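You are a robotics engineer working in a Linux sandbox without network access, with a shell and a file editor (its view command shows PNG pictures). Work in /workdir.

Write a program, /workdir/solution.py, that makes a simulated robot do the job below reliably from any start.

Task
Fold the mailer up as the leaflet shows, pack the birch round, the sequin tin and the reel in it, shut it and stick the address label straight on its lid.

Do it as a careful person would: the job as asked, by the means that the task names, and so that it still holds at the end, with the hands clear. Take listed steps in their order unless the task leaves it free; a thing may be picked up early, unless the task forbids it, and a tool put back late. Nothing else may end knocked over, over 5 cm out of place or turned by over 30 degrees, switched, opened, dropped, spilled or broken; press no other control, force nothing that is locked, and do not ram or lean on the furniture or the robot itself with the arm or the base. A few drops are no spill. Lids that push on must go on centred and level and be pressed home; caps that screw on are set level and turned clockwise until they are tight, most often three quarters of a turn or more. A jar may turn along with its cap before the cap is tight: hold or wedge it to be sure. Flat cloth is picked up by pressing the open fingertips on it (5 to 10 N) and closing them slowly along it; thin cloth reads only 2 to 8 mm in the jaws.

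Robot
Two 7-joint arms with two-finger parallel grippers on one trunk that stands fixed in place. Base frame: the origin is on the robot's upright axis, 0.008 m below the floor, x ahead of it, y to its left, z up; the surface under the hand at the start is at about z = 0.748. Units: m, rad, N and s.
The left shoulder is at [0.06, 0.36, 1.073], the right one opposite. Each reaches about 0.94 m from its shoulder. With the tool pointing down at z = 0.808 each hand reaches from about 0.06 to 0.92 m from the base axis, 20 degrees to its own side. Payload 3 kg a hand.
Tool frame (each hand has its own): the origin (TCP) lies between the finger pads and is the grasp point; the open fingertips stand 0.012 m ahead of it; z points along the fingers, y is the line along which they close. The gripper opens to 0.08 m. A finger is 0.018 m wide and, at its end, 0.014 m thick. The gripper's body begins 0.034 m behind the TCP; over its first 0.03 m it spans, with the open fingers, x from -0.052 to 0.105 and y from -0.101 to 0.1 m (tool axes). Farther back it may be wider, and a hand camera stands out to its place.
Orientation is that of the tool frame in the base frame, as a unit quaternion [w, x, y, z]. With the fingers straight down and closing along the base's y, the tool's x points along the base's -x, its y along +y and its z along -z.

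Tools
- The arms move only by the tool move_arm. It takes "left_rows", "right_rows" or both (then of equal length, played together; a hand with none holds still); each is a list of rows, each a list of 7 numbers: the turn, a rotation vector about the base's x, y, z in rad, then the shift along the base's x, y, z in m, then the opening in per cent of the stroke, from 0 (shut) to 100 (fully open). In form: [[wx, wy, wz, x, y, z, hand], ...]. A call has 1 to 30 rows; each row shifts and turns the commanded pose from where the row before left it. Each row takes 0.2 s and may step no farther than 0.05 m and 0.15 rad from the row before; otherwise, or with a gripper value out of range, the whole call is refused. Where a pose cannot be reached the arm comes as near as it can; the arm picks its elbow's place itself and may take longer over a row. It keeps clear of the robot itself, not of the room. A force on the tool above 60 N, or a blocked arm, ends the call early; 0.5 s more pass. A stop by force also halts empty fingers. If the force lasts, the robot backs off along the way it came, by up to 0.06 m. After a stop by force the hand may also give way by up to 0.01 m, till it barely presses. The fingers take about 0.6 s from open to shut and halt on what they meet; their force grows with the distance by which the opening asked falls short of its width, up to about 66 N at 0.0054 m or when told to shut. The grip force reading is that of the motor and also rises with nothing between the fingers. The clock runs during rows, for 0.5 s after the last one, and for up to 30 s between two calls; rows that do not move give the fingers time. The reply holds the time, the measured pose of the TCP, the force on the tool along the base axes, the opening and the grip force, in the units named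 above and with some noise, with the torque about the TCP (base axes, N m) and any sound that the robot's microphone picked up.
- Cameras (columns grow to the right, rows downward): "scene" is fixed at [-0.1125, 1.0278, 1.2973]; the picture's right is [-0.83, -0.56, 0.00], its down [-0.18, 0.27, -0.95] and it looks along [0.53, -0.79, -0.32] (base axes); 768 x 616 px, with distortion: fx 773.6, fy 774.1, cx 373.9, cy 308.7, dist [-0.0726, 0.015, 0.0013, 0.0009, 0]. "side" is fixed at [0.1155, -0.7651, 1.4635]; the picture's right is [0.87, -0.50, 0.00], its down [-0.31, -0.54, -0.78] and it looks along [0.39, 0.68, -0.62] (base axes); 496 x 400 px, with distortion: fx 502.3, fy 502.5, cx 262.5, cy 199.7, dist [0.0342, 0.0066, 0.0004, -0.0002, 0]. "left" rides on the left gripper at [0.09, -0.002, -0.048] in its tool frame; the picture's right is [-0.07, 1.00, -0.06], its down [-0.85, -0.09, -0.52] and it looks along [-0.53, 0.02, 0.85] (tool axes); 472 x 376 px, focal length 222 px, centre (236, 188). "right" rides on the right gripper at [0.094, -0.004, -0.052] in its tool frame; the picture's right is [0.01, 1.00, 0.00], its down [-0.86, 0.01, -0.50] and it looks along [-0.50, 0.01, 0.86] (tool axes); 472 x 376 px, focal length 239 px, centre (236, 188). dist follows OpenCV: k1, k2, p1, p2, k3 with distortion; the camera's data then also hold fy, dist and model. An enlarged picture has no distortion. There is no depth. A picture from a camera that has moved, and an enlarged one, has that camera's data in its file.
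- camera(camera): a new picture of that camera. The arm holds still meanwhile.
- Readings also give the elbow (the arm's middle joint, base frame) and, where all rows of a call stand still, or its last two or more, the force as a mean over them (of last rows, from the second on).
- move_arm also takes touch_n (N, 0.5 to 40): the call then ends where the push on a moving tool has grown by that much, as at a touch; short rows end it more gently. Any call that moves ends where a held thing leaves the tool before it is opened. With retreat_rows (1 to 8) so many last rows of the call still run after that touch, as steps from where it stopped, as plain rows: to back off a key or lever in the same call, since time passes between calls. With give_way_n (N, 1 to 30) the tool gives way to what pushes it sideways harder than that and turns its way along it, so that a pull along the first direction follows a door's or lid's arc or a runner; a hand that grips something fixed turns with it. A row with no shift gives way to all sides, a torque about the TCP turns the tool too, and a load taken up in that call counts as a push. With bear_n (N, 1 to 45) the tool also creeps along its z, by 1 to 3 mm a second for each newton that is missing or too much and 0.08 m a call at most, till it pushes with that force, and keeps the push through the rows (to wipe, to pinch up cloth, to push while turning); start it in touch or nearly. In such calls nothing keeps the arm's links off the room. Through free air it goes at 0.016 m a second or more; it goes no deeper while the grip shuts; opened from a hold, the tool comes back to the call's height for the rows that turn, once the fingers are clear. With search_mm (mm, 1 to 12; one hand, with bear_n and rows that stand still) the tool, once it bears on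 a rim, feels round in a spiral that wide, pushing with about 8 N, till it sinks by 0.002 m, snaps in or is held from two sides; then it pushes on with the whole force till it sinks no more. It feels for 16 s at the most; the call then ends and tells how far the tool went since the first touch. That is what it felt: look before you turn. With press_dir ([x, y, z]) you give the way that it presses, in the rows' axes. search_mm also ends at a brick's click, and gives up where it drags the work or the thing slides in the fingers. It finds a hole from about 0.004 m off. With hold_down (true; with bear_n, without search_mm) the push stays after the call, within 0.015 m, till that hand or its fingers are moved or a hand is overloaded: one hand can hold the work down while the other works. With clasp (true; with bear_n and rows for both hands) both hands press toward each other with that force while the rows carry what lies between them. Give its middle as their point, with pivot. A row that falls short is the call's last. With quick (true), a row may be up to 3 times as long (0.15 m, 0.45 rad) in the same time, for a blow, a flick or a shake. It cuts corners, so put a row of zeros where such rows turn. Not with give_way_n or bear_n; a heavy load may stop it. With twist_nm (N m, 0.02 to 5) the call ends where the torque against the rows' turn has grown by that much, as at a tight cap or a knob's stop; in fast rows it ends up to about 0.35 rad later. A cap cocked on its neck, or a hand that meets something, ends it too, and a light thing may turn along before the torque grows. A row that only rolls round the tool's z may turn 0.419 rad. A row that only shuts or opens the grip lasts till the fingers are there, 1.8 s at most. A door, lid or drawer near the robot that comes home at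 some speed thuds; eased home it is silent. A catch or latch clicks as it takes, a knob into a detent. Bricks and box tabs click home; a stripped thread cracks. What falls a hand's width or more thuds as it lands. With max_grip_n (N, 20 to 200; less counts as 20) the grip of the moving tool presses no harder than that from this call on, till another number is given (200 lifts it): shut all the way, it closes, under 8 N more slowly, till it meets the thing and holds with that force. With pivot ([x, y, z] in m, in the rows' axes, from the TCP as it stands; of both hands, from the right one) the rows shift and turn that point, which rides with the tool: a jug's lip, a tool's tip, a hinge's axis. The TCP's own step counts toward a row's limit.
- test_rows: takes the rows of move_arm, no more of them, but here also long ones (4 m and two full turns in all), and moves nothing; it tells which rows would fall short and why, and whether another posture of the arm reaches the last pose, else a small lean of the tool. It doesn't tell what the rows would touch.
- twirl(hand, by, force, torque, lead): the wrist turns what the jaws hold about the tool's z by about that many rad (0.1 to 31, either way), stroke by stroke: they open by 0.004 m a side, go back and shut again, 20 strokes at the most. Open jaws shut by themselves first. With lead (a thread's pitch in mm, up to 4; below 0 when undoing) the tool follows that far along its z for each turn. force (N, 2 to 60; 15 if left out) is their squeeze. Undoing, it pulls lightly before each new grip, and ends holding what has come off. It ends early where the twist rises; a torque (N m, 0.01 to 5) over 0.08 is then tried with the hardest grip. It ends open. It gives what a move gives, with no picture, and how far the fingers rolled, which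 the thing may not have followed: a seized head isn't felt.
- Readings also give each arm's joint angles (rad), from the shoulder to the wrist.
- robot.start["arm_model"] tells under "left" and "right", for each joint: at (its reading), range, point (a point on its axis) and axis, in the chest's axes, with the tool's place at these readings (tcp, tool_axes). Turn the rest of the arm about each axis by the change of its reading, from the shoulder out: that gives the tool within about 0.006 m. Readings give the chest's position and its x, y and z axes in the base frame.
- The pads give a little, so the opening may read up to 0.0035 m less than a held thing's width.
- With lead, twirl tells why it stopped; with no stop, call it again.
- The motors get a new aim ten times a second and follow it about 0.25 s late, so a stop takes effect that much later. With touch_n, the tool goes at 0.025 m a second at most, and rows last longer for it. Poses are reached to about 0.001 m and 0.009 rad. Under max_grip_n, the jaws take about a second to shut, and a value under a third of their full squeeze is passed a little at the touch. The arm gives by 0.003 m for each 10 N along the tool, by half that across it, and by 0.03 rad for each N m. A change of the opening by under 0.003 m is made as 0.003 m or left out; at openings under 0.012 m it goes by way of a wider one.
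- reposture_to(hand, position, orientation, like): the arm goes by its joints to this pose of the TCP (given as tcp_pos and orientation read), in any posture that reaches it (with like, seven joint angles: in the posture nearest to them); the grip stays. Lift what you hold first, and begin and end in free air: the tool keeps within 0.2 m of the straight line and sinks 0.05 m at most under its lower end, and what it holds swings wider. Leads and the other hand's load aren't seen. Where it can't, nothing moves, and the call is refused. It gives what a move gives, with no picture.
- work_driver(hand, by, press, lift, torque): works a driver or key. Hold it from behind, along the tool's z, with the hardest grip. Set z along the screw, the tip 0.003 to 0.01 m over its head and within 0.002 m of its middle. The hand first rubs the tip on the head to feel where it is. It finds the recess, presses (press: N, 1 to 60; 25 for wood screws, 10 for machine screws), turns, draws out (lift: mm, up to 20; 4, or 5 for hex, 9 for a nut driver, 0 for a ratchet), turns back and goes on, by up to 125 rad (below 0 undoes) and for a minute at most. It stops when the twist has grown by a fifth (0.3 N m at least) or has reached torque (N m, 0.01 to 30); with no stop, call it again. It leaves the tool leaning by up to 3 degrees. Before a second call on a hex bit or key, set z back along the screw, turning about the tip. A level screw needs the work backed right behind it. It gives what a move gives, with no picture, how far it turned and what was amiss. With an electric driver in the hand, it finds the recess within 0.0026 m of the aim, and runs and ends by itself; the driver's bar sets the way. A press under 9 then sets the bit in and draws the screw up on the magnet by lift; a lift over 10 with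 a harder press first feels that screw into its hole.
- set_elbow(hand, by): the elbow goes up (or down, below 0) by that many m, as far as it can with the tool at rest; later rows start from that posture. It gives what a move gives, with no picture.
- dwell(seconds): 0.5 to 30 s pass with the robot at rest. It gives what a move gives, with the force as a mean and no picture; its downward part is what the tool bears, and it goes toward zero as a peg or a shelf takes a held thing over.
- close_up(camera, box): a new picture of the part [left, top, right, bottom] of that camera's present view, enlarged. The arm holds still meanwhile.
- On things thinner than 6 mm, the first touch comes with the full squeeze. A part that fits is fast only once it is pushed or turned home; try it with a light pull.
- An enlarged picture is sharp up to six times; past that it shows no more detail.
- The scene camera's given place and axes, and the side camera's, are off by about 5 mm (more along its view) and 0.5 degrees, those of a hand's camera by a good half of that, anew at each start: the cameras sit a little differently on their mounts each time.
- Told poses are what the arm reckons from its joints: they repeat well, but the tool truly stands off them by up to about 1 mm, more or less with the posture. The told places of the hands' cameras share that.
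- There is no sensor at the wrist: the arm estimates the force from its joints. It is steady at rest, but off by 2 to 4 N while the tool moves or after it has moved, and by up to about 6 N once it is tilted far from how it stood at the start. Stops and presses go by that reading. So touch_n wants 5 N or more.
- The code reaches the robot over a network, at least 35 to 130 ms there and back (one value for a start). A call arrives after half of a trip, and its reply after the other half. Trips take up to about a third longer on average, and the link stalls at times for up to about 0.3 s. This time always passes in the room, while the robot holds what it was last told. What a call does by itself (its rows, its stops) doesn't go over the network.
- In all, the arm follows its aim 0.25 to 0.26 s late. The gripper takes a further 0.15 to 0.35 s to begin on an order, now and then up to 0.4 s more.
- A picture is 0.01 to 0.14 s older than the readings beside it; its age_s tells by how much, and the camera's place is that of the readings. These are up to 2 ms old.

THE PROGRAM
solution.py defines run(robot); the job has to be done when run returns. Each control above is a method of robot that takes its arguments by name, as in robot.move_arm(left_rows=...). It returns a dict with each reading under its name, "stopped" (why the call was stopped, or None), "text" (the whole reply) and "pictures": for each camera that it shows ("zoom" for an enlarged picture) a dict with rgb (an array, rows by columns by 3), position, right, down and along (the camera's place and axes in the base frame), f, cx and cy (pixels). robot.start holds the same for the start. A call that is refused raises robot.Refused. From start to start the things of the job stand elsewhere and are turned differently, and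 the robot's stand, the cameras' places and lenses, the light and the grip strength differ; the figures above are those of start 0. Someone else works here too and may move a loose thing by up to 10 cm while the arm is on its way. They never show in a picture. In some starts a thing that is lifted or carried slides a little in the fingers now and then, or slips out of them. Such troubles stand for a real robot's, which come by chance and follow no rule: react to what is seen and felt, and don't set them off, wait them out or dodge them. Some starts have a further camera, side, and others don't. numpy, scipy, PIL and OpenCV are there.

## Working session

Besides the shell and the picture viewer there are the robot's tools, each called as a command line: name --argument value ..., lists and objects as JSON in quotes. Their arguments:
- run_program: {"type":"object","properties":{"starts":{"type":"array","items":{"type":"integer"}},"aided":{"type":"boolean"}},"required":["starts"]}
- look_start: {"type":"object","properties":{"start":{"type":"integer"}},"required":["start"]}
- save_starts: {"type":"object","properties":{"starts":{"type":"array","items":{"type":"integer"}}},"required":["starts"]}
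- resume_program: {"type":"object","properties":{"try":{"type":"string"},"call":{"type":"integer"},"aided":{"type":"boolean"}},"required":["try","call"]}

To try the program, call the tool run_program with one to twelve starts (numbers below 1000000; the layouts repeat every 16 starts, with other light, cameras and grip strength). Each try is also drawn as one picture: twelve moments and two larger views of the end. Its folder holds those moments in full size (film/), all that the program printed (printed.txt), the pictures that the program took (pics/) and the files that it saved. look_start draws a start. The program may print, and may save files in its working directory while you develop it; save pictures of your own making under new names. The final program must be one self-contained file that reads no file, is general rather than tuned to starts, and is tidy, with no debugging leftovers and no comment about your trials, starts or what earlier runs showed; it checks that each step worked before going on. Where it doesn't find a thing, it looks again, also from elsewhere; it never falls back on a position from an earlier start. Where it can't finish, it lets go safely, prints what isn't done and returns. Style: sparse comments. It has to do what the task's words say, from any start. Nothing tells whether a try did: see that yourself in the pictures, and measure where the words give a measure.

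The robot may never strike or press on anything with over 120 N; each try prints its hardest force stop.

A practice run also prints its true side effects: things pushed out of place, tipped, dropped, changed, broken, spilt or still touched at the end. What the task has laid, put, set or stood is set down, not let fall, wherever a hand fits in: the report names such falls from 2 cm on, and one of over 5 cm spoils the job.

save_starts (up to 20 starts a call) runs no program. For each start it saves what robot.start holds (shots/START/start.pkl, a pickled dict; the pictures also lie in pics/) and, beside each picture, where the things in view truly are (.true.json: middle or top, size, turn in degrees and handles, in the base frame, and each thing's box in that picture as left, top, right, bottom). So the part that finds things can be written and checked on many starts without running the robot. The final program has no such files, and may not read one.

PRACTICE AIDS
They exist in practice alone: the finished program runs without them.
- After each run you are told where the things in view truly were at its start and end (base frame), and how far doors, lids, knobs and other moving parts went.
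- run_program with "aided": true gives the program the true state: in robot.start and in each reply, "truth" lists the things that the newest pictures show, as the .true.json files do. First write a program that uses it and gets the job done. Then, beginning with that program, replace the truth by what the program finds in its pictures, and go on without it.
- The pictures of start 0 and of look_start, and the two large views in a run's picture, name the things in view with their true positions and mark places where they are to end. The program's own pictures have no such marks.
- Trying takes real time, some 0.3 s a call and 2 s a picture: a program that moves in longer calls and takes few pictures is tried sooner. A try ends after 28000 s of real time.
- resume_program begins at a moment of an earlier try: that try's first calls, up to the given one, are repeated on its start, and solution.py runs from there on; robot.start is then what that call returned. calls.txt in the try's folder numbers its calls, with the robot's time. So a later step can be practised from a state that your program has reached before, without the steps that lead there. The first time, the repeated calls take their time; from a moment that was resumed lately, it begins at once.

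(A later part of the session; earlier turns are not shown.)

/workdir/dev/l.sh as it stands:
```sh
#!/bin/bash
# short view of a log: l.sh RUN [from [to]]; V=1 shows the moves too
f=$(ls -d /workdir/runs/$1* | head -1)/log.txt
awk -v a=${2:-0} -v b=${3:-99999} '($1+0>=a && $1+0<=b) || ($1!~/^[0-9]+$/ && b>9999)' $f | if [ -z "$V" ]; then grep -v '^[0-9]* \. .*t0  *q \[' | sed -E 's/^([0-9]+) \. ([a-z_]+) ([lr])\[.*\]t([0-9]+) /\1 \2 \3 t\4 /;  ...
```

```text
truly, parts that move: mailer right back ear turns from 90 (shut) to 0 (open) degrees: 0 at the start, 0 to 145.2 on the way, 85.5 at the end; mailer right outer wall turns from 90 (shut) to 0 (open) degrees: 0 at the start, 0 to 6.2 on the way, 0 at the end; mailer back wall turns from 90 (shut) to 0 (open) degrees: -0 at the start, -0 to 92.2 on the way, 43.3 at the end; mailer right wall top turns from 90 (shut) to 0 (open) degrees: 0 at the start, 0 to 12.5 on the way, 1 at the end; mailer left front ear turns from 90 (shut) to 0 (open) degrees: -0 at the start, -48.1 to 141.4 on the way, 86.5 at the end; mailer left inner wall turns from 90 (shut) to 0 (open) degrees: 0 at the start, 0 to 84.6 on the way, 45.7 at the end; mailer right lid wing turns from 90 (shut) to 0 (open) degrees: 0 at the start, 0 to 156 on the way, 90.2 at the end; mailer right inner wall turns from 90 (shut) to 0 (open) degrees: 0 at the start, 0 to 79.3 on the way, 44.3 at the end
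locking the first side wall: the mailer does not look as expected
locking the first side wall: the mailer does not look as expected
locking the first side wall: the mailer does not look as expected
Gave up at locking the first side wall. Not done: fold the mailer, pack the goods, shut the lid, stick the label on.

start 103: the program ran to its end; ended at 1086 s after 481 calls; force stops 0; side effects: none; picture: runs/071_start103/film.png
truly, at the start (base frame, m): mailer middle [0.497, -0.277, 0.736], turned -68.0 degrees; birch round middle [0.639, 0.214, 0.751], turned -86.0 degrees; mailer inside top [0.501, -0.276, 0.737], turned -68.0 degrees; sequin tin middle [0.464, 0.173, 0.752], turned -58.0 degrees; reel middle [0.557, 0.194, 0.752], turned 77.0 degrees; address label middle [0.413, -0.544, 0.81], turned -115.0 degrees; goods board middle [0.572, 0.185, 0.739], turned 100.0 degrees; mailer front wall middle [0.408, -0.312, 0.736], turned to 0.0 degrees (shut 90.0, open 0.0); mailer right front ear middle [0.454, -0.426, 0.736], turned to -0.0 degrees (shut 90.0, open 0.0); mailer right outer wall middle [0.546, -0.401, 0.736], turned to 0.0 degrees (shut 90.0, open 0.0); mailer right wall top middle [0.56, -0.436, 0.736], turned to 0.0 degrees (shut 90.0, open 0.0); mailer back wall middle [0.586, -0.242, 0.736], turned to -0.0 degrees (shut 90.0, open 0.0); mailer right back ear middle [0.63, -0.356, 0.736], turned to 0.0 degrees (shut 90.0, open 0.0); mailer right inner wall middle [0.573, -0.471, 0.736], turned to 0.0 degrees (shut 90.0, open 0.0); label feeder middle [0.437, -0.555, 0.772], turned -115.0 degrees; mailer left front ear middle [0.364, -0.198, 0.736], turned to -0.0 degrees (shut 90.0, open 0.0)
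truly, at the end (base frame, m): mailer middle [0.505, -0.005, 0.736], turned -74.0 degrees; birch round middle [0.473, 0.031, 0.745], turned -114.0 degrees; mailer inside top [0.509, -0.004, 0.737], turned -74.0 degrees; sequin tin middle [0.498, -0.056, 0.745], turned -85.0 degrees; reel middle [0.522, -0.004, 0.746], turned 49.0 degrees; address label middle [0.511, -0.024, 0.804], turned -74.0 degrees; label feeder middle [0.436, -0.555, 0.772], turned -115.0 degrees; mailer left wall top middle [0.478, 0.086, 0.805], turned to 87.5 degrees (shut 90.0, open 0.0); goods board middle [0.573, 0.198, 0.739], turned 95.0 degrees; mailer left outer wall middle [0.477, 0.09, 0.771], turned to 89.6 degrees (shut 90.0, open 0.0); mailer right wall top middle [0.532, -0.096, 0.805], turned to 89.6 degrees (shut 90.0, open 0.0); mailer left front ear middle [0.445, 0.077, 0.769], turned to 89.5 degrees (shut 90.0, open 0.0); mailer left inner wall middle [0.479, 0.083, 0.771], turned to 91.9 degrees (shut 90.0, open 0.0); mailer left lid wing middle [0.481, 0.079, 0.777], turned to 89.8 degrees (shut 90.0, open 0.0); mailer left back ear middle [0.51, 0.096, 0.769], turned to 89.6 degrees (shut 90.0, open 0.0); mailer right front ear middle [0.499, -0.106, 0.769], turned to 89.5 degrees (shut 90.0, open 0.0)
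truly, parts that move: mailer front wall turns from 90 (shut) to 0 (open) degrees: 0 at the start, 0 to 152.5 on the way, 89.3 at the end; mailer right front ear turns from 90 (shut) to 0 (open) degrees: -0 at the start, -49.7 to 142 on the way, 89.5 at the end; mailer right outer wall turns from 90 (shut) to 0 (open) degrees: 0 at the start, 0 to 90.4 on the way, 89.6 at the end; mailer right wall top turns from 90 (shut) to 0 (open) degrees: 0 at the start, 0 to 90.7 on the way, 89.6 at the end; mailer back wall turns from 90 (shut) to 0 (open) degrees: -0 at the start, -0 to 92 on the way, 91 at the end; mailer right back ear turns from 90 (shut) to 0 (open) degrees: 0 at the start, 0 to 144.3 on the way, 89.6 at the end; mailer right inner wall turns from 90 (shut) to 0 (open) degrees: 0 at the start, 0 to 129.9 on the way, 89.8 at the end; mailer left front ear turns from 90 (shut) to 0 (open) degrees: -0 at the start, -49.7 to 142.3 on the way, 89.5 at the end

start 105: the program ran to its end; ended at 1106 s after 492 calls; force stops 0; side effects: none; picture: runs/071_start105/film.png
truly, at the start (base frame, m): mailer middle [0.561, -0.032, 0.745], turned -112.0 degrees; birch round middle [0.551, 0.308, 0.761], turned 96.0 degrees; mailer inside top [0.565, -0.034, 0.746], turned -112.0 degrees; sequin tin middle [0.491, 0.271, 0.761], turned 116.0 degrees; reel middle [0.657, 0.348, 0.76], turned -4.0 degrees; address label middle [0.596, -0.401, 0.819], turned -68.0 degrees; goods board middle [0.566, 0.321, 0.748], turned -73.0 degrees; mailer left front ear middle [0.52, 0.117, 0.745], turned to -0.0 degrees (shut 90.0, open 0.0); mailer left inner wall middle [0.64, 0.16, 0.745], turned to 0.0 degrees (shut 90.0, open 0.0); mailer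 left wall top middle [0.626, 0.126, 0.745], turned to 0.0 degrees (shut 90.0, open 0.0); mailer left outer wall middle [0.612, 0.091, 0.745], turned to 0.0 degrees (shut 90.0, open 0.0); mailer right outer wall middle [0.511, -0.156, 0.745], turned to 0.0 degrees (shut 90.0, open 0.0); mailer right wall top middle [0.497, -0.191, 0.745], turned to 0.0 degrees (shut 90.0, open 0.0); mailer right inner wall middle [0.483, -0.225, 0.745], turned to 0.0 degrees (shut 90.0, open 0.0); mailer right back ear middle [0.603, -0.182, 0.745], turned to 0.0 degrees (shut 90.0, open 0.0); mailer front wall middle [0.473, 0.004, 0.745], turned to 0.0 degrees (shut 90.0, open 0.0)
truly, at the end (base frame, m): mailer middle [0.552, 0.029, 0.745], turned -75.0 degrees; birch round middle [0.52, 0.066, 0.754], turned 96.0 degrees; mailer inside top [0.556, 0.03, 0.746], turned -75.0 degrees; sequin tin middle [0.538, -0.014, 0.755], turned 116.0 degrees; reel middle [0.565, 0.04, 0.754], turned -5.0 degrees; address label middle [0.596, -0.401, 0.819], turned -68.0 degrees; goods board middle [0.566, 0.321, 0.748], turned -73.0 degrees; label feeder middle [0.62, -0.391, 0.781], turned -68.0 degrees; mailer right inner wall middle [0.591, -0.115, 0.821], turned to 21.3 degrees (shut 90.0, open 0.0); mailer left wall top middle [0.527, 0.121, 0.814], turned to 88.7 degrees (shut 90.0, open 0.0); mailer right wall top middle [0.593, -0.123, 0.785], turned to 52.1 degrees (shut 90.0, open 0.0); mailer left lid wing middle [0.62, 0.136, 0.872], turned to 92.0 degrees (shut 90.0, open 0.0); mailer left front ear middle [0.495, 0.112, 0.778], turned to 89.5 degrees (shut 90.0, open 0.0); mailer left outer wall middle [0.526, 0.124, 0.78], turned to 89.6 degrees (shut 90.0, open 0.0); mailer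 right front ear middle [0.545, -0.074, 0.778], turned to 85.3 degrees (shut 90.0, open 0.0); mailer left inner wall middle [0.528, 0.117, 0.78], turned to 90.7 degrees (shut 90.0, open 0.0)
truly, parts that move: mailer left front ear turns from 90 (shut) to 0 (open) degrees: -0 at the start, -53.5 to 142.5 on the way, 89.5 at the end; mailer left inner wall turns from 90 (shut) to 0 (open) degrees: 0 at the start, 0 to 131.1 on the way, 90.7 at the end; mailer left wall top turns from 90 (shut) to 0 (open) degrees: 0 at the start, 0 to 90.1 on the way, 88.7 at the end; mailer left outer wall turns from 90 (shut) to 0 (open) degrees: 0 at the start, 0 to 90.4 on the way, 89.6 at the end; mailer right outer wall turns from 90 (shut) to 0 (open) degrees: 0 at the start, 0 to 90.3 on the way, 31.8 at the end; mailer right wall top turns from 90 (shut) to 0 (open) degrees: 0 at the start, -0.1 to 86.8 on the way, 52.1 at the end; mailer right inner wall turns from 90 (shut) to 0 (open) degrees: 0 at the start, 0 to 82.5 on the way, 21.3 at the end; mailer right back ear turns from 90 (shut) to 0 (open) degrees: 0 at the start, 0 to 144.5 on the way, 85.5 at the end
creasing the back ear: the right hand fell short
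packing the birch round: it is no longer where it was
shutting the lid: the mailer does not look as expected
shutting the lid: the mailer does not look as expected
shutting the lid: the mailer does not look as expected
Gave up at shutting the lid. Not done: shut the lid, stick the label on.

start 107: the program ran to its end; ended at 1017 s after 406 calls; force stops 0; side effects: none; picture: runs/071_start107/film.png
truly, at the start (base frame, m): mailer middle [0.566, -0.018, 0.746], turned -124.0 degrees; birch round middle [0.525, 0.378, 0.762], turned -173.0 degrees; mailer inside top [0.569, -0.021, 0.748], turned -124.0 degrees; sequin tin middle [0.45, 0.372, 0.762], turned 99.0 degrees; reel middle [0.614, 0.406, 0.763], turned 97.0 degrees; address label middle [0.644, -0.348, 0.82], turned -66.0 degrees; goods board middle [0.541, 0.369, 0.75], turned -79.0 degrees; mailer left front ear middle [0.555, 0.136, 0.746], turned to -0.0 degrees (shut 90.0, open 0.0); mailer right back ear middle [0.577, -0.173, 0.746], turned to 0.0 degrees (shut 90.0, open 0.0); mailer back wall middle [0.646, -0.072, 0.746], turned to -0.0 degrees (shut 90.0, open 0.0); mailer right lid wing middle [0.662, -0.218, 0.746], turned to 0.0 degrees (shut 90.0, open 0.0); mailer right outer wall middle [0.492, -0.129, 0.746], turned to 0.0 degrees (shut 90.0, open 0.0); mailer lid middle [0.724, -0.124, 0.746], turned to -0.0 degrees (shut 90.0, open 0.0); mailer right wall top middle [0.471, -0.161, 0.746], turned to 0.0 degrees (shut 90.0, open 0.0); label feeder middle [0.668, -0.338, 0.782], turned -66.0 degrees; mailer front wall middle [0.486, 0.035, 0.746], turned to 0.0 degrees (shut 90.0, open 0.0)
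truly, at the end (base frame, m): mailer middle [0.506, 0.061, 0.761], turned -86.0 degrees; birch round middle [0.525, 0.378, 0.762], turned -173.0 degrees; mailer inside top [0.51, 0.062, 0.762], turned -86.0 degrees; sequin tin middle [0.45, 0.372, 0.762], turned 99.0 degrees; reel middle [0.614, 0.406, 0.763], turned 97.0 degrees; address label middle [0.644, -0.348, 0.82], turned -66.0 degrees; mailer left inner wall middle [0.498, 0.26, 0.785], turned to 43.5 degrees (shut 90.0, open 0.0); goods board middle [0.541, 0.369, 0.75], turned -79.0 degrees; mailer right wall top middle [0.528, -0.082, 0.815], turned to 19.3 degrees (shut 90.0, open 0.0); mailer right inner wall middle [0.533, -0.056, 0.839], turned to 72.0 degrees (shut 90.0, open 0.0); mailer left wall top middle [0.495, 0.232, 0.762], turned to 0.7 degrees (shut 90.0, open 0.0); mailer left front ear middle [0.474, 0.157, 0.802], turned to 84.9 degrees (shut 90.0, open 0.0); mailer right front ear middle [0.487, -0.037, 0.802], turned to 86.1 degrees (shut 90.0, open 0.0); mailer right outer wall middle [0.52, -0.059, 0.787], turned to 49.5 degrees (shut 90.0, open 0.0); mailer left outer wall middle [0.497, 0.194, 0.761], turned to 0.1 degrees (shut 90.0, open 0.0); label feeder middle [0.668, -0.338, 0.782], turned -66.0 degrees
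truly, parts that move: mailer left front ear turns from 90 (shut) to 0 (open) degrees: -0 at the start, -52.1 to 143.9 on the way, 84.9 at the end; mailer right back ear turns from 90 (shut) to 0 (open) degrees: 0 at the start, 0 to 144 on the way, 84.9 at the end; mailer back wall turns from 90 (shut) to 0 (open) degrees: -0 at the start, -0.2 to 92.1 on the way, 44.6 at the end; mailer right lid wing turns from 90 (shut) to 0 (open) degrees: 0 at the start, 0 to 155.9 on the way, 91.9 at the end; mailer right outer wall turns from 90 (shut) to 0 (open) degrees: 0 at the start, 0 to 90.4 on the way, 49.5 at the end; mailer lid turns from 90 (shut) to 0 (open) degrees: -0 at the start, -80.9 to 0.7 on the way, -63.6 at the end; mailer right wall top turns from 90 (shut) to 0 (open) degrees: 0 at the start, 0 to 40.8 on the way, 19.3 at the end; mailer front wall turns from 90 (shut) to 0 (open) degrees: 0 at the start, 0 to 153.1 on the way, 89.2 at the end
locking the first side wall: stopped in row 14 (right hand): the held thing left the tool; the commanded pose is now the measured one
locking the first side wall: the side wall springs open
locking the second side wall: the mailer does not look as expected
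locking the second side wall: the mailer does not look as expected
locking the second side wall: the mailer does not look as expected
Gave up at locking the second side wall. Not done: fold the mailer, pack the goods, shut the lid, stick the label on.

start 108: the program ran to its end; ended at 718 s after 284 calls; force stops 0; side effects: none; picture: runs/071_start108/film.png
truly, at the start (base frame, m): mailer middle [0.537, 0.086, 0.733], turned -101.0 degrees; birch round middle [0.528, 0.483, 0.749], turned -114.0 degrees; mailer inside top [0.54, 0.085, 0.735], turned -101.0 degrees; sequin tin middle [0.462, 0.54, 0.749], turned 56.0 degrees; reel middle [0.409, 0.581, 0.749], turned -126.0 degrees; address label middle [0.518, -0.225, 0.807], turned -84.0 degrees; mailer right outer wall middle [0.512, -0.045, 0.733], turned to 0.0 degrees (shut 90.0, open 0.0); mailer right front ear middle [0.421, -0.016, 0.733], turned to -0.0 degrees (shut 90.0, open 0.0); mailer right wall top middle [0.504, -0.082, 0.733], turned to 0.0 degrees (shut 90.0, open 0.0); mailer front wall middle [0.442, 0.104, 0.733], turned to 0.0 degrees (shut 90.0, open 0.0); mailer right inner wall middle [0.497, -0.118, 0.733], turned to 0.0 degrees (shut 90.0, open 0.0); mailer right back ear middle [0.607, -0.052, 0.733], turned to 0.0 degrees (shut 90.0, open 0.0); goods board middle [0.468, 0.514, 0.736], turned -129.0 degrees; mailer back wall middle [0.631, 0.068, 0.733], turned to -0.0 degrees (shut 90.0, open 0.0); label feeder middle [0.544, -0.222, 0.769], turned -84.0 degrees; mailer left front ear middle [0.467, 0.224, 0.733], turned to -0.0 degrees (shut 90.0, open 0.0)
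truly, at the end (base frame, m): mailer middle [0.421, 0.095, 0.784], turned -94.0 degrees; birch round middle [0.528, 0.483, 0.749], turned -114.0 degrees; mailer inside top [0.425, 0.095, 0.781], turned -94.0 degrees; sequin tin middle [0.462, 0.54, 0.749], turned 56.0 degrees; reel middle [0.409, 0.581, 0.749], turned -126.0 degrees; address label middle [0.518, -0.225, 0.807], turned -84.0 degrees; mailer right inner wall middle [0.428, -0.104, 0.799], turned to 44.0 degrees (shut 90.0, open 0.0); mailer right wall top middle [0.41, -0.075, 0.785], turned to 0.7 degrees (shut 90.0, open 0.0); label feeder middle [0.544, -0.222, 0.769], turned -84.0 degrees; goods board middle [0.468, 0.514, 0.736], turned -129.0 degrees; mailer right front ear middle [0.423, -0.002, 0.832], turned to 84.1 degrees (shut 90.0, open 0.0); mailer right outer wall middle [0.412, -0.037, 0.785], turned to 0.5 degrees (shut 90.0, open 0.0); mailer left front ear middle [0.436, 0.19, 0.831], turned to 89.5 degrees (shut 90.0, open 0.0); mailer left wall top middle [0.485, 0.187, 0.823], turned to 89.2 degrees (shut 90.0, open 0.0); mailer left outer wall middle [0.457, 0.192, 0.803], turned to 89.6 degrees (shut 90.0, open 0.0); mailer left inner wall middle [0.457, 0.185, 0.803], turned to 90.2 degrees (shut 90.0, open 0.0)
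truly, parts that move: mailer right outer wall turns from 90 (shut) to 0 (open) degrees: 0 at the start, 0 to 5.3 on the way, 0.5 at the end; mailer right front ear turns from 90 (shut) to 0 (open) degrees: -0 at the start, -59.3 to 142.6 on the way, 84.1 at the end; mailer right wall top turns from 90 (shut) to 0 (open) degrees: 0 at the start, -0.1 to 12.6 on the way, 0.7 at the end; mailer front wall turns from 90 (shut) to 0 (open) degrees: 0 at the start, 0 to 155.3 on the way, 89.2 at the end; mailer right inner wall turns from 90 (shut) to 0 (open) degrees: 0 at the start, 0 to 78.3 on the way, 44 at the end; mailer right back ear turns from 90 (shut) to 0 (open) degrees: 0 at the start, 0 to 143.5 on the way, 84.4 at the end; mailer back wall turns from 90 (shut) to 0 (open) degrees: -0 at the start, -0 to 92.2 on the way, 88 at the end; mailer left front ear turns from 90 (shut) to 0 (open) degrees: -0 at the start, -59.3 to 142.6 on the way, 89.5 at the end
locking the second side wall: the mailer does not look as expected
locking the second side wall: the mailer does not look as expected
locking the second side wall: the mailer does not look as expected
Gave up at locking the second side wall. Not done: fold the mailer, pack the goods, shut the lid, stick the label on.

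start 109: the program ran to its end; ended at 470 s after 189 calls; force stops 0; side effects: none; picture: runs/071_start109/film.png
truly, at the start (base frame, m): mailer middle [0.444, -0.164, 0.748], turned -110.0 degrees; birch round middle [0.414, 0.293, 0.764], turned 20.0 degrees; mailer inside top [0.448, -0.166, 0.75], turned -110.0 degrees; sequin tin middle [0.458, 0.251, 0.764], turned 109.0 degrees; reel middle [0.532, 0.202, 0.764], turned 78.0 degrees; address label middle [0.479, -0.455, 0.822], turned -86.0 degrees; mailer right back ear middle [0.49, -0.312, 0.748], turned to 0.0 degrees (shut 90.0, open 0.0); mailer back wall middle [0.534, -0.198, 0.748], turned to -0.0 degrees (shut 90.0, open 0.0); mailer right outer wall middle [0.398, -0.289, 0.748], turned to 0.0 degrees (shut 90.0, open 0.0); mailer right wall top middle [0.385, -0.324, 0.748], turned to 0.0 degrees (shut 90.0, open 0.0); mailer right lid wing middle [0.584, -0.337, 0.748], turned to 0.0 degrees (shut 90.0, open 0.0); goods board middle [0.478, 0.263, 0.751], turned 57.0 degrees; mailer lid middle [0.623, -0.231, 0.748], turned to -0.0 degrees (shut 90.0, open 0.0); mailer right inner wall middle [0.371, -0.359, 0.748], turned to 0.0 degrees (shut 90.0, open 0.0); label feeder middle [0.505, -0.453, 0.784], turned -86.0 degrees; mailer right front ear middle [0.313, -0.246, 0.748], turned to -0.0 degrees (shut 90.0, open 0.0)
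truly, at the end (base frame, m): mailer middle [0.41, -0.131, 0.748], turned -65.0 degrees; birch round middle [0.414, 0.293, 0.764], turned 20.0 degrees; mailer inside top [0.414, -0.129, 0.75], turned -65.0 degrees; sequin tin middle [0.458, 0.251, 0.764], turned 109.0 degrees; reel middle [0.532, 0.202, 0.764], turned 78.0 degrees; address label middle [0.479, -0.455, 0.822], turned -86.0 degrees; label feeder middle [0.505, -0.453, 0.784], turned -86.0 degrees; goods board middle [0.478, 0.263, 0.751], turned 57.0 degrees; mailer left inner wall middle [0.328, 0.049, 0.773], turned to 43.7 degrees (shut 90.0, open 0.0); mailer right front ear middle [0.39, -0.27, 0.781], turned to -32.0 degrees (shut 90.0, open 0.0); mailer right inner wall middle [0.497, -0.32, 0.748], turned to -0.0 degrees (shut 90.0, open 0.0); mailer left back ear middle [0.456, -0.003, 0.776], turned to 85.4 degrees (shut 90.0, open 0.0); mailer left wall top middle [0.339, 0.025, 0.749], turned to 0.9 degrees (shut 90.0, open 0.0); mailer right wall top middle [0.481, -0.286, 0.748], turned to 0.1 degrees (shut 90.0, open 0.0); mailer left lid wing middle [0.548, 0.027, 0.774], turned to 92.4 degrees (shut 90.0, open 0.0); mailer left outer wall middle [0.355, -0.01, 0.749], turned to 0.5 degrees (shut 90.0, open 0.0)
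truly, parts that move: mailer right back ear turns from 90 (shut) to 0 (open) degrees: 0 at the start, 0 to 0.5 on the way, 0.5 at the end; mailer back wall turns from 90 (shut) to 0 (open) degrees: -0 at the start, -0 to 0.1 on the way, -0 at the end; mailer right outer wall turns from 90 (shut) to 0 (open) degrees: 0 at the start, 0 to 0.1 on the way, 0.1 at the end; mailer right wall top turns from 90 (shut) to 0 (open) degrees: 0 at the start, 0 to 0.1 on the way, 0.1 at the end; mailer right lid wing turns from 90 (shut) to 0 (open) degrees: 0 at the start, 0 to 0.1 on the way, 0.1 at the end; mailer lid turns from 90 (shut) to 0 (open) degrees: -0 at the start, -0 to 0.8 on the way, 0 at the end; mailer right inner wall turns from 90 (shut) to 0 (open) degrees: 0 at the start, 0 to 0 on the way, -0 at the end; mailer right front ear turns from 90 (shut) to 0 (open) degrees: -0 at the start, -59.3 to -0 on the way, -32 at the end
creasing the front ear: it found no way there; nothing moved
creasing the front ear: it found no way there; nothing moved
creasing the front ear: it found no way there; nothing moved
Gave up at creasing the front ear. Not done: fold the mailer, pack the goods, shut the lid, stick the label on.

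start 110: the program ran to its end; ended at 886 s after 356 calls; force stops 0; side effects: none; picture: runs/071_start110/film.png
truly, at the start (base frame, m): mailer middle [0.52, 0.005, 0.734], turned -56.0 degrees; birch round middle [0.54, 0.375, 0.749], turned -55.0 degrees; mailer inside top [0.523, 0.007, 0.735], turned -56.0 degrees; sequin tin middle [0.596, 0.394, 0.749], turned 178.0 degrees; reel middle [0.451, 0.314, 0.749], turned 38.0 degrees; address label middle [0.511, -0.431, 0.807], turned -84.0 degrees; mailer right inner wall middle [0.635, -0.168, 0.734], turned to 0.0 degrees (shut 90.0, open 0.0); mailer right wall top middle [0.615, -0.137, 0.734], turned to 0.0 degrees (shut 90.0, open 0.0); mailer right outer wall middle [0.594, -0.106, 0.734], turned to 0.0 degrees (shut 90.0, open 0.0); goods board middle [0.537, 0.356, 0.737], turned -49.0 degrees; mailer left back ear middle [0.53, 0.159, 0.734], turned to 0.0 degrees (shut 90.0, open 0.0); mailer right front ear middle [0.509, -0.15, 0.734], turned to -0.0 degrees (shut 90.0, open 0.0); mailer right back ear middle [0.666, -0.044, 0.734], turned to 0.0 degrees (shut 90.0, open 0.0); mailer left inner wall middle [0.404, 0.178, 0.734], turned to 0.0 degrees (shut 90.0, open 0.0); mailer left wall top middle [0.424, 0.147, 0.734], turned to 0.0 degrees (shut 90.0, open 0.0); mailer left lid wing middle [0.615, 0.205, 0.734], turned to 0.0 degrees (shut 90.0, open 0.0)
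truly, at the end (base frame, m): mailer middle [0.468, 0.005, 0.749], turned -87.0 degrees; birch round middle [0.54, 0.375, 0.749], turned -55.0 degrees; mailer inside top [0.472, 0.005, 0.749], turned -87.0 degrees; sequin tin middle [0.596, 0.394, 0.749], turned 178.0 degrees; reel middle [0.451, 0.314, 0.749], turned 38.0 degrees; address label middle [0.511, -0.431, 0.807], turned -84.0 degrees; mailer left inner wall middle [0.463, 0.203, 0.774], turned to 37.6 degrees (shut 90.0, open 0.0); label feeder middle [0.537, -0.428, 0.77], turned -84.0 degrees; mailer right inner wall middle [0.496, -0.126, 0.828], turned to 27.0 degrees (shut 90.0, open 0.0); goods board middle [0.537, 0.356, 0.737], turned -49.0 degrees; mailer right wall top middle [0.489, -0.144, 0.797], turned to 51.5 degrees (shut 90.0, open 0.0); mailer left wall top middle [0.458, 0.175, 0.75], turned to 7.8 degrees (shut 90.0, open 0.0); mailer left front ear middle [0.437, 0.101, 0.789], turned to 84.1 degrees (shut 90.0, open 0.0); mailer right outer wall middle [0.481, -0.119, 0.771], turned to 41.8 degrees (shut 90.0, open 0.0); mailer right front ear middle [0.449, -0.093, 0.789], turned to 86.1 degrees (shut 90.0, open 0.0); mailer left outer wall middle [0.46, 0.138, 0.749], turned to 0.2 degrees (shut 90.0, open 0.0)
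truly, parts that move: mailer right inner wall turns from 90 (shut) to 0 (open) degrees: 0 at the start, 0 to 87.2 on the way, 27 at the end; mailer right wall top turns from 90 (shut) to 0 (open) degrees: 0 at the start, -0.1 to 85 on the way, 51.5 at the end; mailer right outer wall turns from 90 (shut) to 0 (open) degrees: 0 at the start, 0 to 90.3 on the way, 41.8 at the end; mailer left back ear turns from 90 (shut) to 0 (open) degrees: 0 at the start, 0 to 143.1 on the way, 84.4 at the end; mailer right front ear turns from 90 (shut) to 0 (open) degrees: -0 at the start, -63.1 to 142.8 on the way, 86.1 at the end; mailer right back ear turns from 90 (shut) to 0 (open) degrees: 0 at the start, 0 to 144 on the way, 85.2 at the end; mailer left inner wall turns from 90 (shut) to 0 (open) degrees: 0 at the start, 0 to 68.5 on the way, 37.6 at the end; mailer left wall top turns from 90 (shut) to 0 (open) degrees: 0 at the start, 0 to 21.4 on the way, 7.8 at the end
locking the first side wall: the mailer does not look as expected
locking the first side wall: the mailer does not look as expected
locking the first side wall: the mailer does not look as expected
Gave up at locking the first side wall. Not done: fold the mailer, pack the goods, shut the lid, stick the label on.

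start 111: the program ran to its end; ended at 912 s after 372 calls; force stops 0; side effects: none; picture: runs/071_start111/film.png
truly, at the start (base frame, m): mailer middle [0.535, 0.011, 0.737], turned -101.0 degrees; birch round middle [0.753, 0.504, 0.753], turned 36.0 degrees; mailer inside top [0.539, 0.011, 0.738], turned -101.0 degrees; sequin tin middle [0.683, 0.457, 0.753], turned -76.0 degrees; reel middle [0.652, 0.407, 0.752], turned 69.0 degrees; address label middle [0.629, -0.325, 0.81], turned -79.0 degrees; mailer right outer wall middle [0.51, -0.119, 0.737], turned to 0.0 degrees (shut 90.0, open 0.0); mailer right wall top middle [0.503, -0.157, 0.737], turned to 0.0 degrees (shut 90.0, open 0.0); mailer right front ear middle [0.419, -0.091, 0.737], turned to -0.0 degrees (shut 90.0, open 0.0); mailer right back ear middle [0.605, -0.127, 0.737], turned to 0.0 degrees (shut 90.0, open 0.0); mailer right inner wall middle [0.496, -0.193, 0.737], turned to 0.0 degrees (shut 90.0, open 0.0); mailer front wall middle [0.441, 0.029, 0.737], turned to 0.0 degrees (shut 90.0, open 0.0); mailer back wall middle [0.629, -0.007, 0.737], turned to -0.0 degrees (shut 90.0, open 0.0); mailer right lid wing middle [0.701, -0.135, 0.737], turned to 0.0 degrees (shut 90.0, open 0.0); mailer lid middle [0.722, -0.024, 0.737], turned to -0.0 degrees (shut 90.0, open 0.0); mailer left outer wall middle [0.559, 0.142, 0.737], turned to 0.0 degrees (shut 90.0, open 0.0)
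truly, at the end (base frame, m): mailer middle [0.551, 0.015, 0.737], turned -91.0 degrees; birch round middle [0.753, 0.504, 0.753], turned 36.0 degrees; mailer inside top [0.555, 0.015, 0.738], turned -91.0 degrees; sequin tin middle [0.683, 0.457, 0.753], turned -76.0 degrees; reel middle [0.652, 0.407, 0.752], turned 69.0 degrees; address label middle [0.629, -0.325, 0.81], turned -79.0 degrees; mailer left inner wall middle [0.554, 0.143, 0.819], turned to 29.0 degrees (shut 90.0, open 0.0); mailer left wall top middle [0.554, 0.163, 0.788], turned to 51.8 degrees (shut 90.0, open 0.0); label feeder middle [0.655, -0.32, 0.773], turned -79.0 degrees; mailer right wall top middle [0.549, -0.08, 0.806], turned to 88.1 degrees (shut 90.0, open 0.0); mailer right front ear middle [0.516, -0.08, 0.77], turned to 89.6 degrees (shut 90.0, open 0.0); mailer left front ear middle [0.519, 0.112, 0.77], turned to 86.8 degrees (shut 90.0, open 0.0); mailer left outer wall middle [0.554, 0.138, 0.761], turned to 43.9 degrees (shut 90.0, open 0.0); mailer right outer wall middle [0.549, -0.084, 0.771], turned to 89.6 degrees (shut 90.0, open 0.0); mailer right inner wall middle [0.55, -0.076, 0.772], turned to 91.3 degrees (shut 90.0, open 0.0); mailer right lid wing middle [0.644, -0.073, 0.864], turned to 92.4 degrees (shut 90.0, open 0.0)
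truly, parts that move: mailer right outer wall turns from 90 (shut) to 0 (open) degrees: 0 at the start, 0 to 90.5 on the way, 89.6 at the end; mailer right wall top turns from 90 (shut) to 0 (open) degrees: 0 at the start, 0 to 89.7 on the way, 88.1 at the end; mailer right front ear turns from 90 (shut) to 0 (open) degrees: -0 at the start, -59 to 142.6 on the way, 89.6 at the end; mailer right back ear turns from 90 (shut) to 0 (open) degrees: 0 at the start, 0 to 144.1 on the way, 89.5 at the end; mailer right inner wall turns from 90 (shut) to 0 (open) degrees: 0 at the start, 0 to 137.1 on the way, 91.3 at the end; mailer front wall turns from 90 (shut) to 0 (open) degrees: 0 at the start, 0 to 155.2 on the way, 90.4 at the end; mailer back wall turns from 90 (shut) to 0 (open) degrees: -0 at the start, -0.1 to 92.2 on the way, 88.3 at the end; mailer right lid wing turns from 90 (shut) to 0 (open) degrees: 0 at the start, 0 to 156.1 on the way, 92.4 at the end
locking the second side wall: the side wall springs open
locking the second side wall: the mailer does not look as expected
locking the second side wall: the mailer does not look as expected
Gave up at locking the second side wall. Not done: fold the mailer, pack the goods, shut the lid, stick the label on.
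```

```bash
cd /workdir; for s in 99 105; do echo "#### $s"; n=$(grep "== locking the first" runs/071_start$s/log.txt | cut -d' ' -f1); V=1 dev/l.sh 071_start$s $n $((n+70)) | grep -v "fit\|travel\|approach" | cut -c1-190; done
```

```text
#### 99
208 spot [470.8 2.5 -90.9] 0.00 stay
208 spot [440. 30. -95.] 0.02 
208 == locking the first side wall cpu 49
208 spot [470.8 2.5 -90.9] 0.00 stay
209 . open r[61.7 -61.5 38.2] F[1 -2 1] w29.7 M[471 2 -91]t0
210 . rise r[62. -61.6 128.2] F[0 -1 -1] w29.7 M[471 2 -91]t0
215 . pinch_front l[-60.7 -61.4 38.5] F[0 -1 2] w50.4 M[471 2 -91]t0
216 . close l[-60.8 -61.3 38.5] F[1 -1 2] w2.7 M[471 2 -91]t0
220 . first_side r[87.5 171.4 30.7] F[3 -2 1] w29.7 M[471 2 -91]t0
221 . first_side r[87.7 171. 25.9] F[1 -1 2] w12.6 M[471 2 -91]t0
222 . close r[87.5 170.8 25.9] F[0 -3 2] w2.7 M[471 2 -91]t0 RLW=90
223 . first_side r[89.1 94.2 102.6] F[1 4 0] w2.7 M[467 1 -92]t1 BW=87 L=-80
225 . first_side r[88.4 81.5 110.8] F[1 2 1] w2.7 M[467 1 -92]t0 BW=90 L=-65
226 . bear r[88.4 80.3 110.1] F[5 1 21] w2.7 M[467 1 -92]t0
227 . open l[-61.3 -63.3 38.8] F[0 1 0] w29.7 M[467 1 -92]t0
228 . rise l[-60.9 -62.5 129. ] F[1 0 -1] w29.7 M[467 1 -92]t0
229 . rise l[-61.6 -61.6 214.6] F[1 1 1] w29.7 M[467 1 -92]t0
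234 . roll l[-251.9 -11.6 23.3] F[0 0 0] w0.0 M[467 2 -92]t0
235 . roll l[-84.6 -11.5 92.4] F[-1 2 1] w0.0 M[467 1 -91]t0 LFE=87 LBE=89 LOW=63 LWT=10 LIW=88
237 . roll l[-202.4 -11.6 67.7] F[0 0 1] w0.0 M[467 1 -91]t0 LFE=85 LOW=29 LWT=1 LIW=50
238 . roll l[-85.5 -11.5 84. ] F[-2 1 3] w0.0 M[467 2 -91]t0 LFE=89 LOW=88 LWT=6 LIW=69
239 . roll l[-104.6 -11.6 77.1] F[-6 -4 14] w36.2 M[467 2 -91]t0 LFE=86 LOW=57 LWT=11 LIW=99
240 . roll l[-92.5 -10.7 74. ] F[-4 -1 7] w25.9 M[467 1 -91]t0 LOW=62 LWT=68 LIW=45
241 . open l[-92. -10.8 74. ] F[-4 0 6] w25.9 M[467 1 -91]t0
242 . rise l[-91.5 -11.8 123.2] F[0 3 0] w25.6 M[467 1 -91]t0 LOW=42 LWT=46
244 . open r[87.2 81.7 99. ] F[2 -1 0] w29.7 M[468 1 -91]t11 FW=88 BW=42 LBE=84
245 . rise r[87.4 82.4 189.1] F[1 -1 0] w29.7 M[468 1 -91]t11
246 . rise r[546.5 -88.1 239.1] F[-1 1 0] w29.7 M[468 1 -91]t11
247 == locking the second side wall cpu 53
247 spot [470. 0. -100.] 0.04 
247 way 6 0.00
247 way 6 0.00
248 . rise l[-92.4 -11.7 238.3] F[0 1 0] w25.6 M[468 1 -91]t11
251 PRINT locking the second side wall: the mailer does not look as expected
253 . open l[-60.9 -61.2 126.1] F[0 0 0] w64.6 M[468 1 -91]t11
254 . rise l[-60.7 -61.3 240. ] F[1 0 0] w64.6 M[468 1 -91]t11
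263 PRINT locking the second side wall: the mailer does not look as expected
273 PRINT locking the second side wall: the mailer does not look as expected
273 PRINT Gave up at locking the second side wall. Not done: fold the mailer, pack the goods, shut the lid, stick the label on.
278 end cpu 96
#### 105
245 spot [510. -40. -95.] 0.01 
245 spot [510. 30. -85.] 0.08 
245 == locking the first side wall cpu 59
245 spot [510. -40. -95.] 0.01 
245 way 8 0.00
245 way 8 0.00
246 . open r[61.6 -61.2 37.9] F[0 1 0] w29.6 M[470 -30 -80]t0
247 . rise r[61.1 -61.2 128. ] F[0 1 1] w29.6 M[470 -30 -80]t0
249 . reposture r[400.4 -369.1 239.9] F[0 1 0] w29.6 M[470 -30 -80]t0
253 . pinch_front l[-61.6 -61.5 38.1] F[1 0 1] w49.5 M[470 -30 -80]t0
254 . close l[-61.7 -61.5 38.1] F[2 -1 1] w2.7 M[470 -30 -79]t0
255 . slide l[453.9 26.9 38.1] F[-2 -2 4] w2.7 M[510 -39 -95]t0
259 . first_side r[87.3 169.2 29.4] F[2 -1 1] w29.6 M[510 -40 -95]t0
260 . first_side r[87.1 169.4 25.5] F[2 -1 3] w12.9 M[511 -39 -95]t0
261 . close r[87. 169.5 25.4] F[1 -2 5] w2.7 M[511 -40 -95]t0
262 . first_side r[89.2 92.5 101.3] F[3 6 2] w2.7 M[506 -40 -96]t1 BW=88 L=-82
264 . first_side r[87.9 79.9 109.9] F[1 2 1] w2.7 M[507 -40 -95]t1 BW=92 L=-68
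265 . bear r[87.8 79.6 108.7] F[4 6 19] w2.7 M[507 -40 -95]t0
266 . open l[-61.9 -63.5 38.3] F[0 -1 0] w29.6 M[505 -39 -95]t0
267 . rise l[-61.9 -62.5 127.7] F[2 -1 0] w29.6 M[505 -39 -95]t0
268 . rise l[-61.7 -61.9 215.5] F[2 -2 0] w29.6 M[504 -39 -95]t0
273 . roll l[-251.3 -11.8 24.5] F[1 -1 1] w0.0 M[504 -39 -95]t0
274 . roll l[-84. -11.7 93.4] F[-1 -1 2] w0.0 M[503 -39 -95]t0 LFE=87 LBE=89 LOW=68 LWT=10 LIW=83
276 . roll l[-202.5 -12.2 68.8] F[2 -1 -1] w0.0 M[503 -39 -95]t0 LFE=84 LOW=33 LWT=1 LIW=47
277 . roll l[-85.7 -12.4 84.8] F[0 0 0] w0.0 M[503 -39 -95]t0 LFE=90 LOW=90 LWT=5 LIW=62
278 . roll l[-102.8 -12.8 75.4] F[2 -2 2] w35.9 M[503 -39 -95]t0 LOW=82 LWT=9 LIW=82
279 . roll l[-92.1 -12. 36.6] F[6 -1 6] w17.5 M[502 -37 -95]t0 FW=87 LOW=90 LWT=33 LIW=131
280 . lock l[-96.2 -12.8 35. ] F[0 0 2] w9.0 M[502 -38 -95]t0 LWT=57 LIW=123
281 . lock l[-103.4 -12.8 33.7] F[8 2 -2] w18.7 M[501 -35 -95]t0 RLW=89
282 . lock l[-103.7 -11.8 25.7] F[8 -8 28] w17.9 M[502 -35 -96]t0 LWT=90 LIW=90 heard: click, click
283 . lock l[-100.4 -12.9 34.4] F[0 -1 0] w17.9 M[501 -35 -95]t0
284 . lock l[-95.7 -11.5 25.8] F[-5 -7 27] w15.6 M[501 -35 -95]t0
285 . open l[-96.3 -10.8 26.2] F[2 -1 0] w19.9 M[501 -36 -95]t0
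286 . rise l[-95.8 -12.7 113.9] F[1 -1 -1] w19.9 M[501 -36 -95]t0
288 . open r[92. 84.9 94.6] F[1 -2 2] w29.6 M[482 -21 -104]t23 L=-51
289 . rise r[91.3 84.9 185.1] F[1 -1 0] w29.6 M[480 -24 -101]t0 TF=80
290 . rise r[576.6 -133.1 239.1] F[-2 1 0] w29.6 M[480 -24 -101]t0
291 == locking the second side wall cpu 63
291 spot [520. 30. -85.] 0.01 
291 way 9 0.00
291 way 9 0.00
292 . rise l[-90.7 -10.4 238.8] F[1 -2 1] w19.9 M[480 -24 -101]t0
296 . rise l[-50. -44.7 235.2] F[2 0 -1] w49.9 M[480 -24 -101]t0
301 . pinch_front l[-61.2 -61. 38. ] F[1 -1 0] w49.9 M[480 -24 -101]t0
302 . close l[-61.2 -61. 38.1] F[2 0 0] w2.7 M[480 -24 -100]t0 FW=90
302 way 8 0.00
303 . slide l[454.1 85.4 38.1] F[0 -1 -1] w2.7 M[521 31 -85]t0 BW=89
308 . roll r[250.5 -11.2 24.4] F[0 -1 0] w0.0 M[521 31 -85]t0
309 . roll r[83. -12.1 93.3] F[0 0 2] w0.0 M[521 31 -84]t0 RFE=88 ROW=70 RWT=10 RIW=81
311 . roll r[202. -12. 69.1] F[1 0 1] w0.0 M[520 31 -85]t0 RFE=85 ROW=33 RWT=1 RIW=47
312 . roll r[84.6 -11.3 84.2] F[1 -2 3] w0.0 M[521 31 -84]t0 RFE=90 RBE=90 ROW=90 RWT=6 RIW=63
313 . roll r[103.7 -10.7 79.9] F[5 -6 18] w35.5 M[521 32 -84]t0 ROW=69 RWT=11 RIW=82
314 . roll r[88.7 -7.5 72.5] F[3 -2 7] w28.5 M[522 34 -84]t0 ROW=74 RWT=87 RIW=20
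315 . open r[88.8 -7.5 72.5] F[2 -1 7] w28.5 M[522 34 -84]t0
```

```bash
cd /workdir && diff <(sed -n '/^class SideWall/,/^class Lid/p' /tmp/src_063/60_folds.py) <(sed -n '/^class SideWall/,/^class Lid/p' src/60_folds.py)
```

```text
20a21
>         """Tells whether the wall went over without jamming."""
30c31,33
<         hand.go(*[self.finger(*push[-1], gap, lean=18) for gap in range(0, 37, 6)], wait=2)
---
>         # The jaws lag behind the arm, so they open in rows of their own.
>         spreading = [self.finger(*push[-1] - [0, max(0, gap - 21) / 3], gap, lean=18) for gap in (0, 13, 21, 29, 36)]
>         hand.go(*[pose for a, b in zip(spreading, spreading[1:]) for pose in (a._replace(gap=b.gap), b)])
33c36
<         hand.go(*[self.finger(out, z, gap, 0, lean) for out, z, gap, lean in claw], step=4, wait=2)
---
>         return not hand.go(*[self.finger(out, z, gap, 0, lean) for out, z, gap, lean in claw], step=4, touch_n=30)
45c48
<                 raise Trouble("the side wall is not rolled over the ears")
---
>                 return False
53,54c56
<         hand.go(astride(95, 35, 20), astride(95, 110, 20), step=15)
<         return clicks
---
>         return True
```

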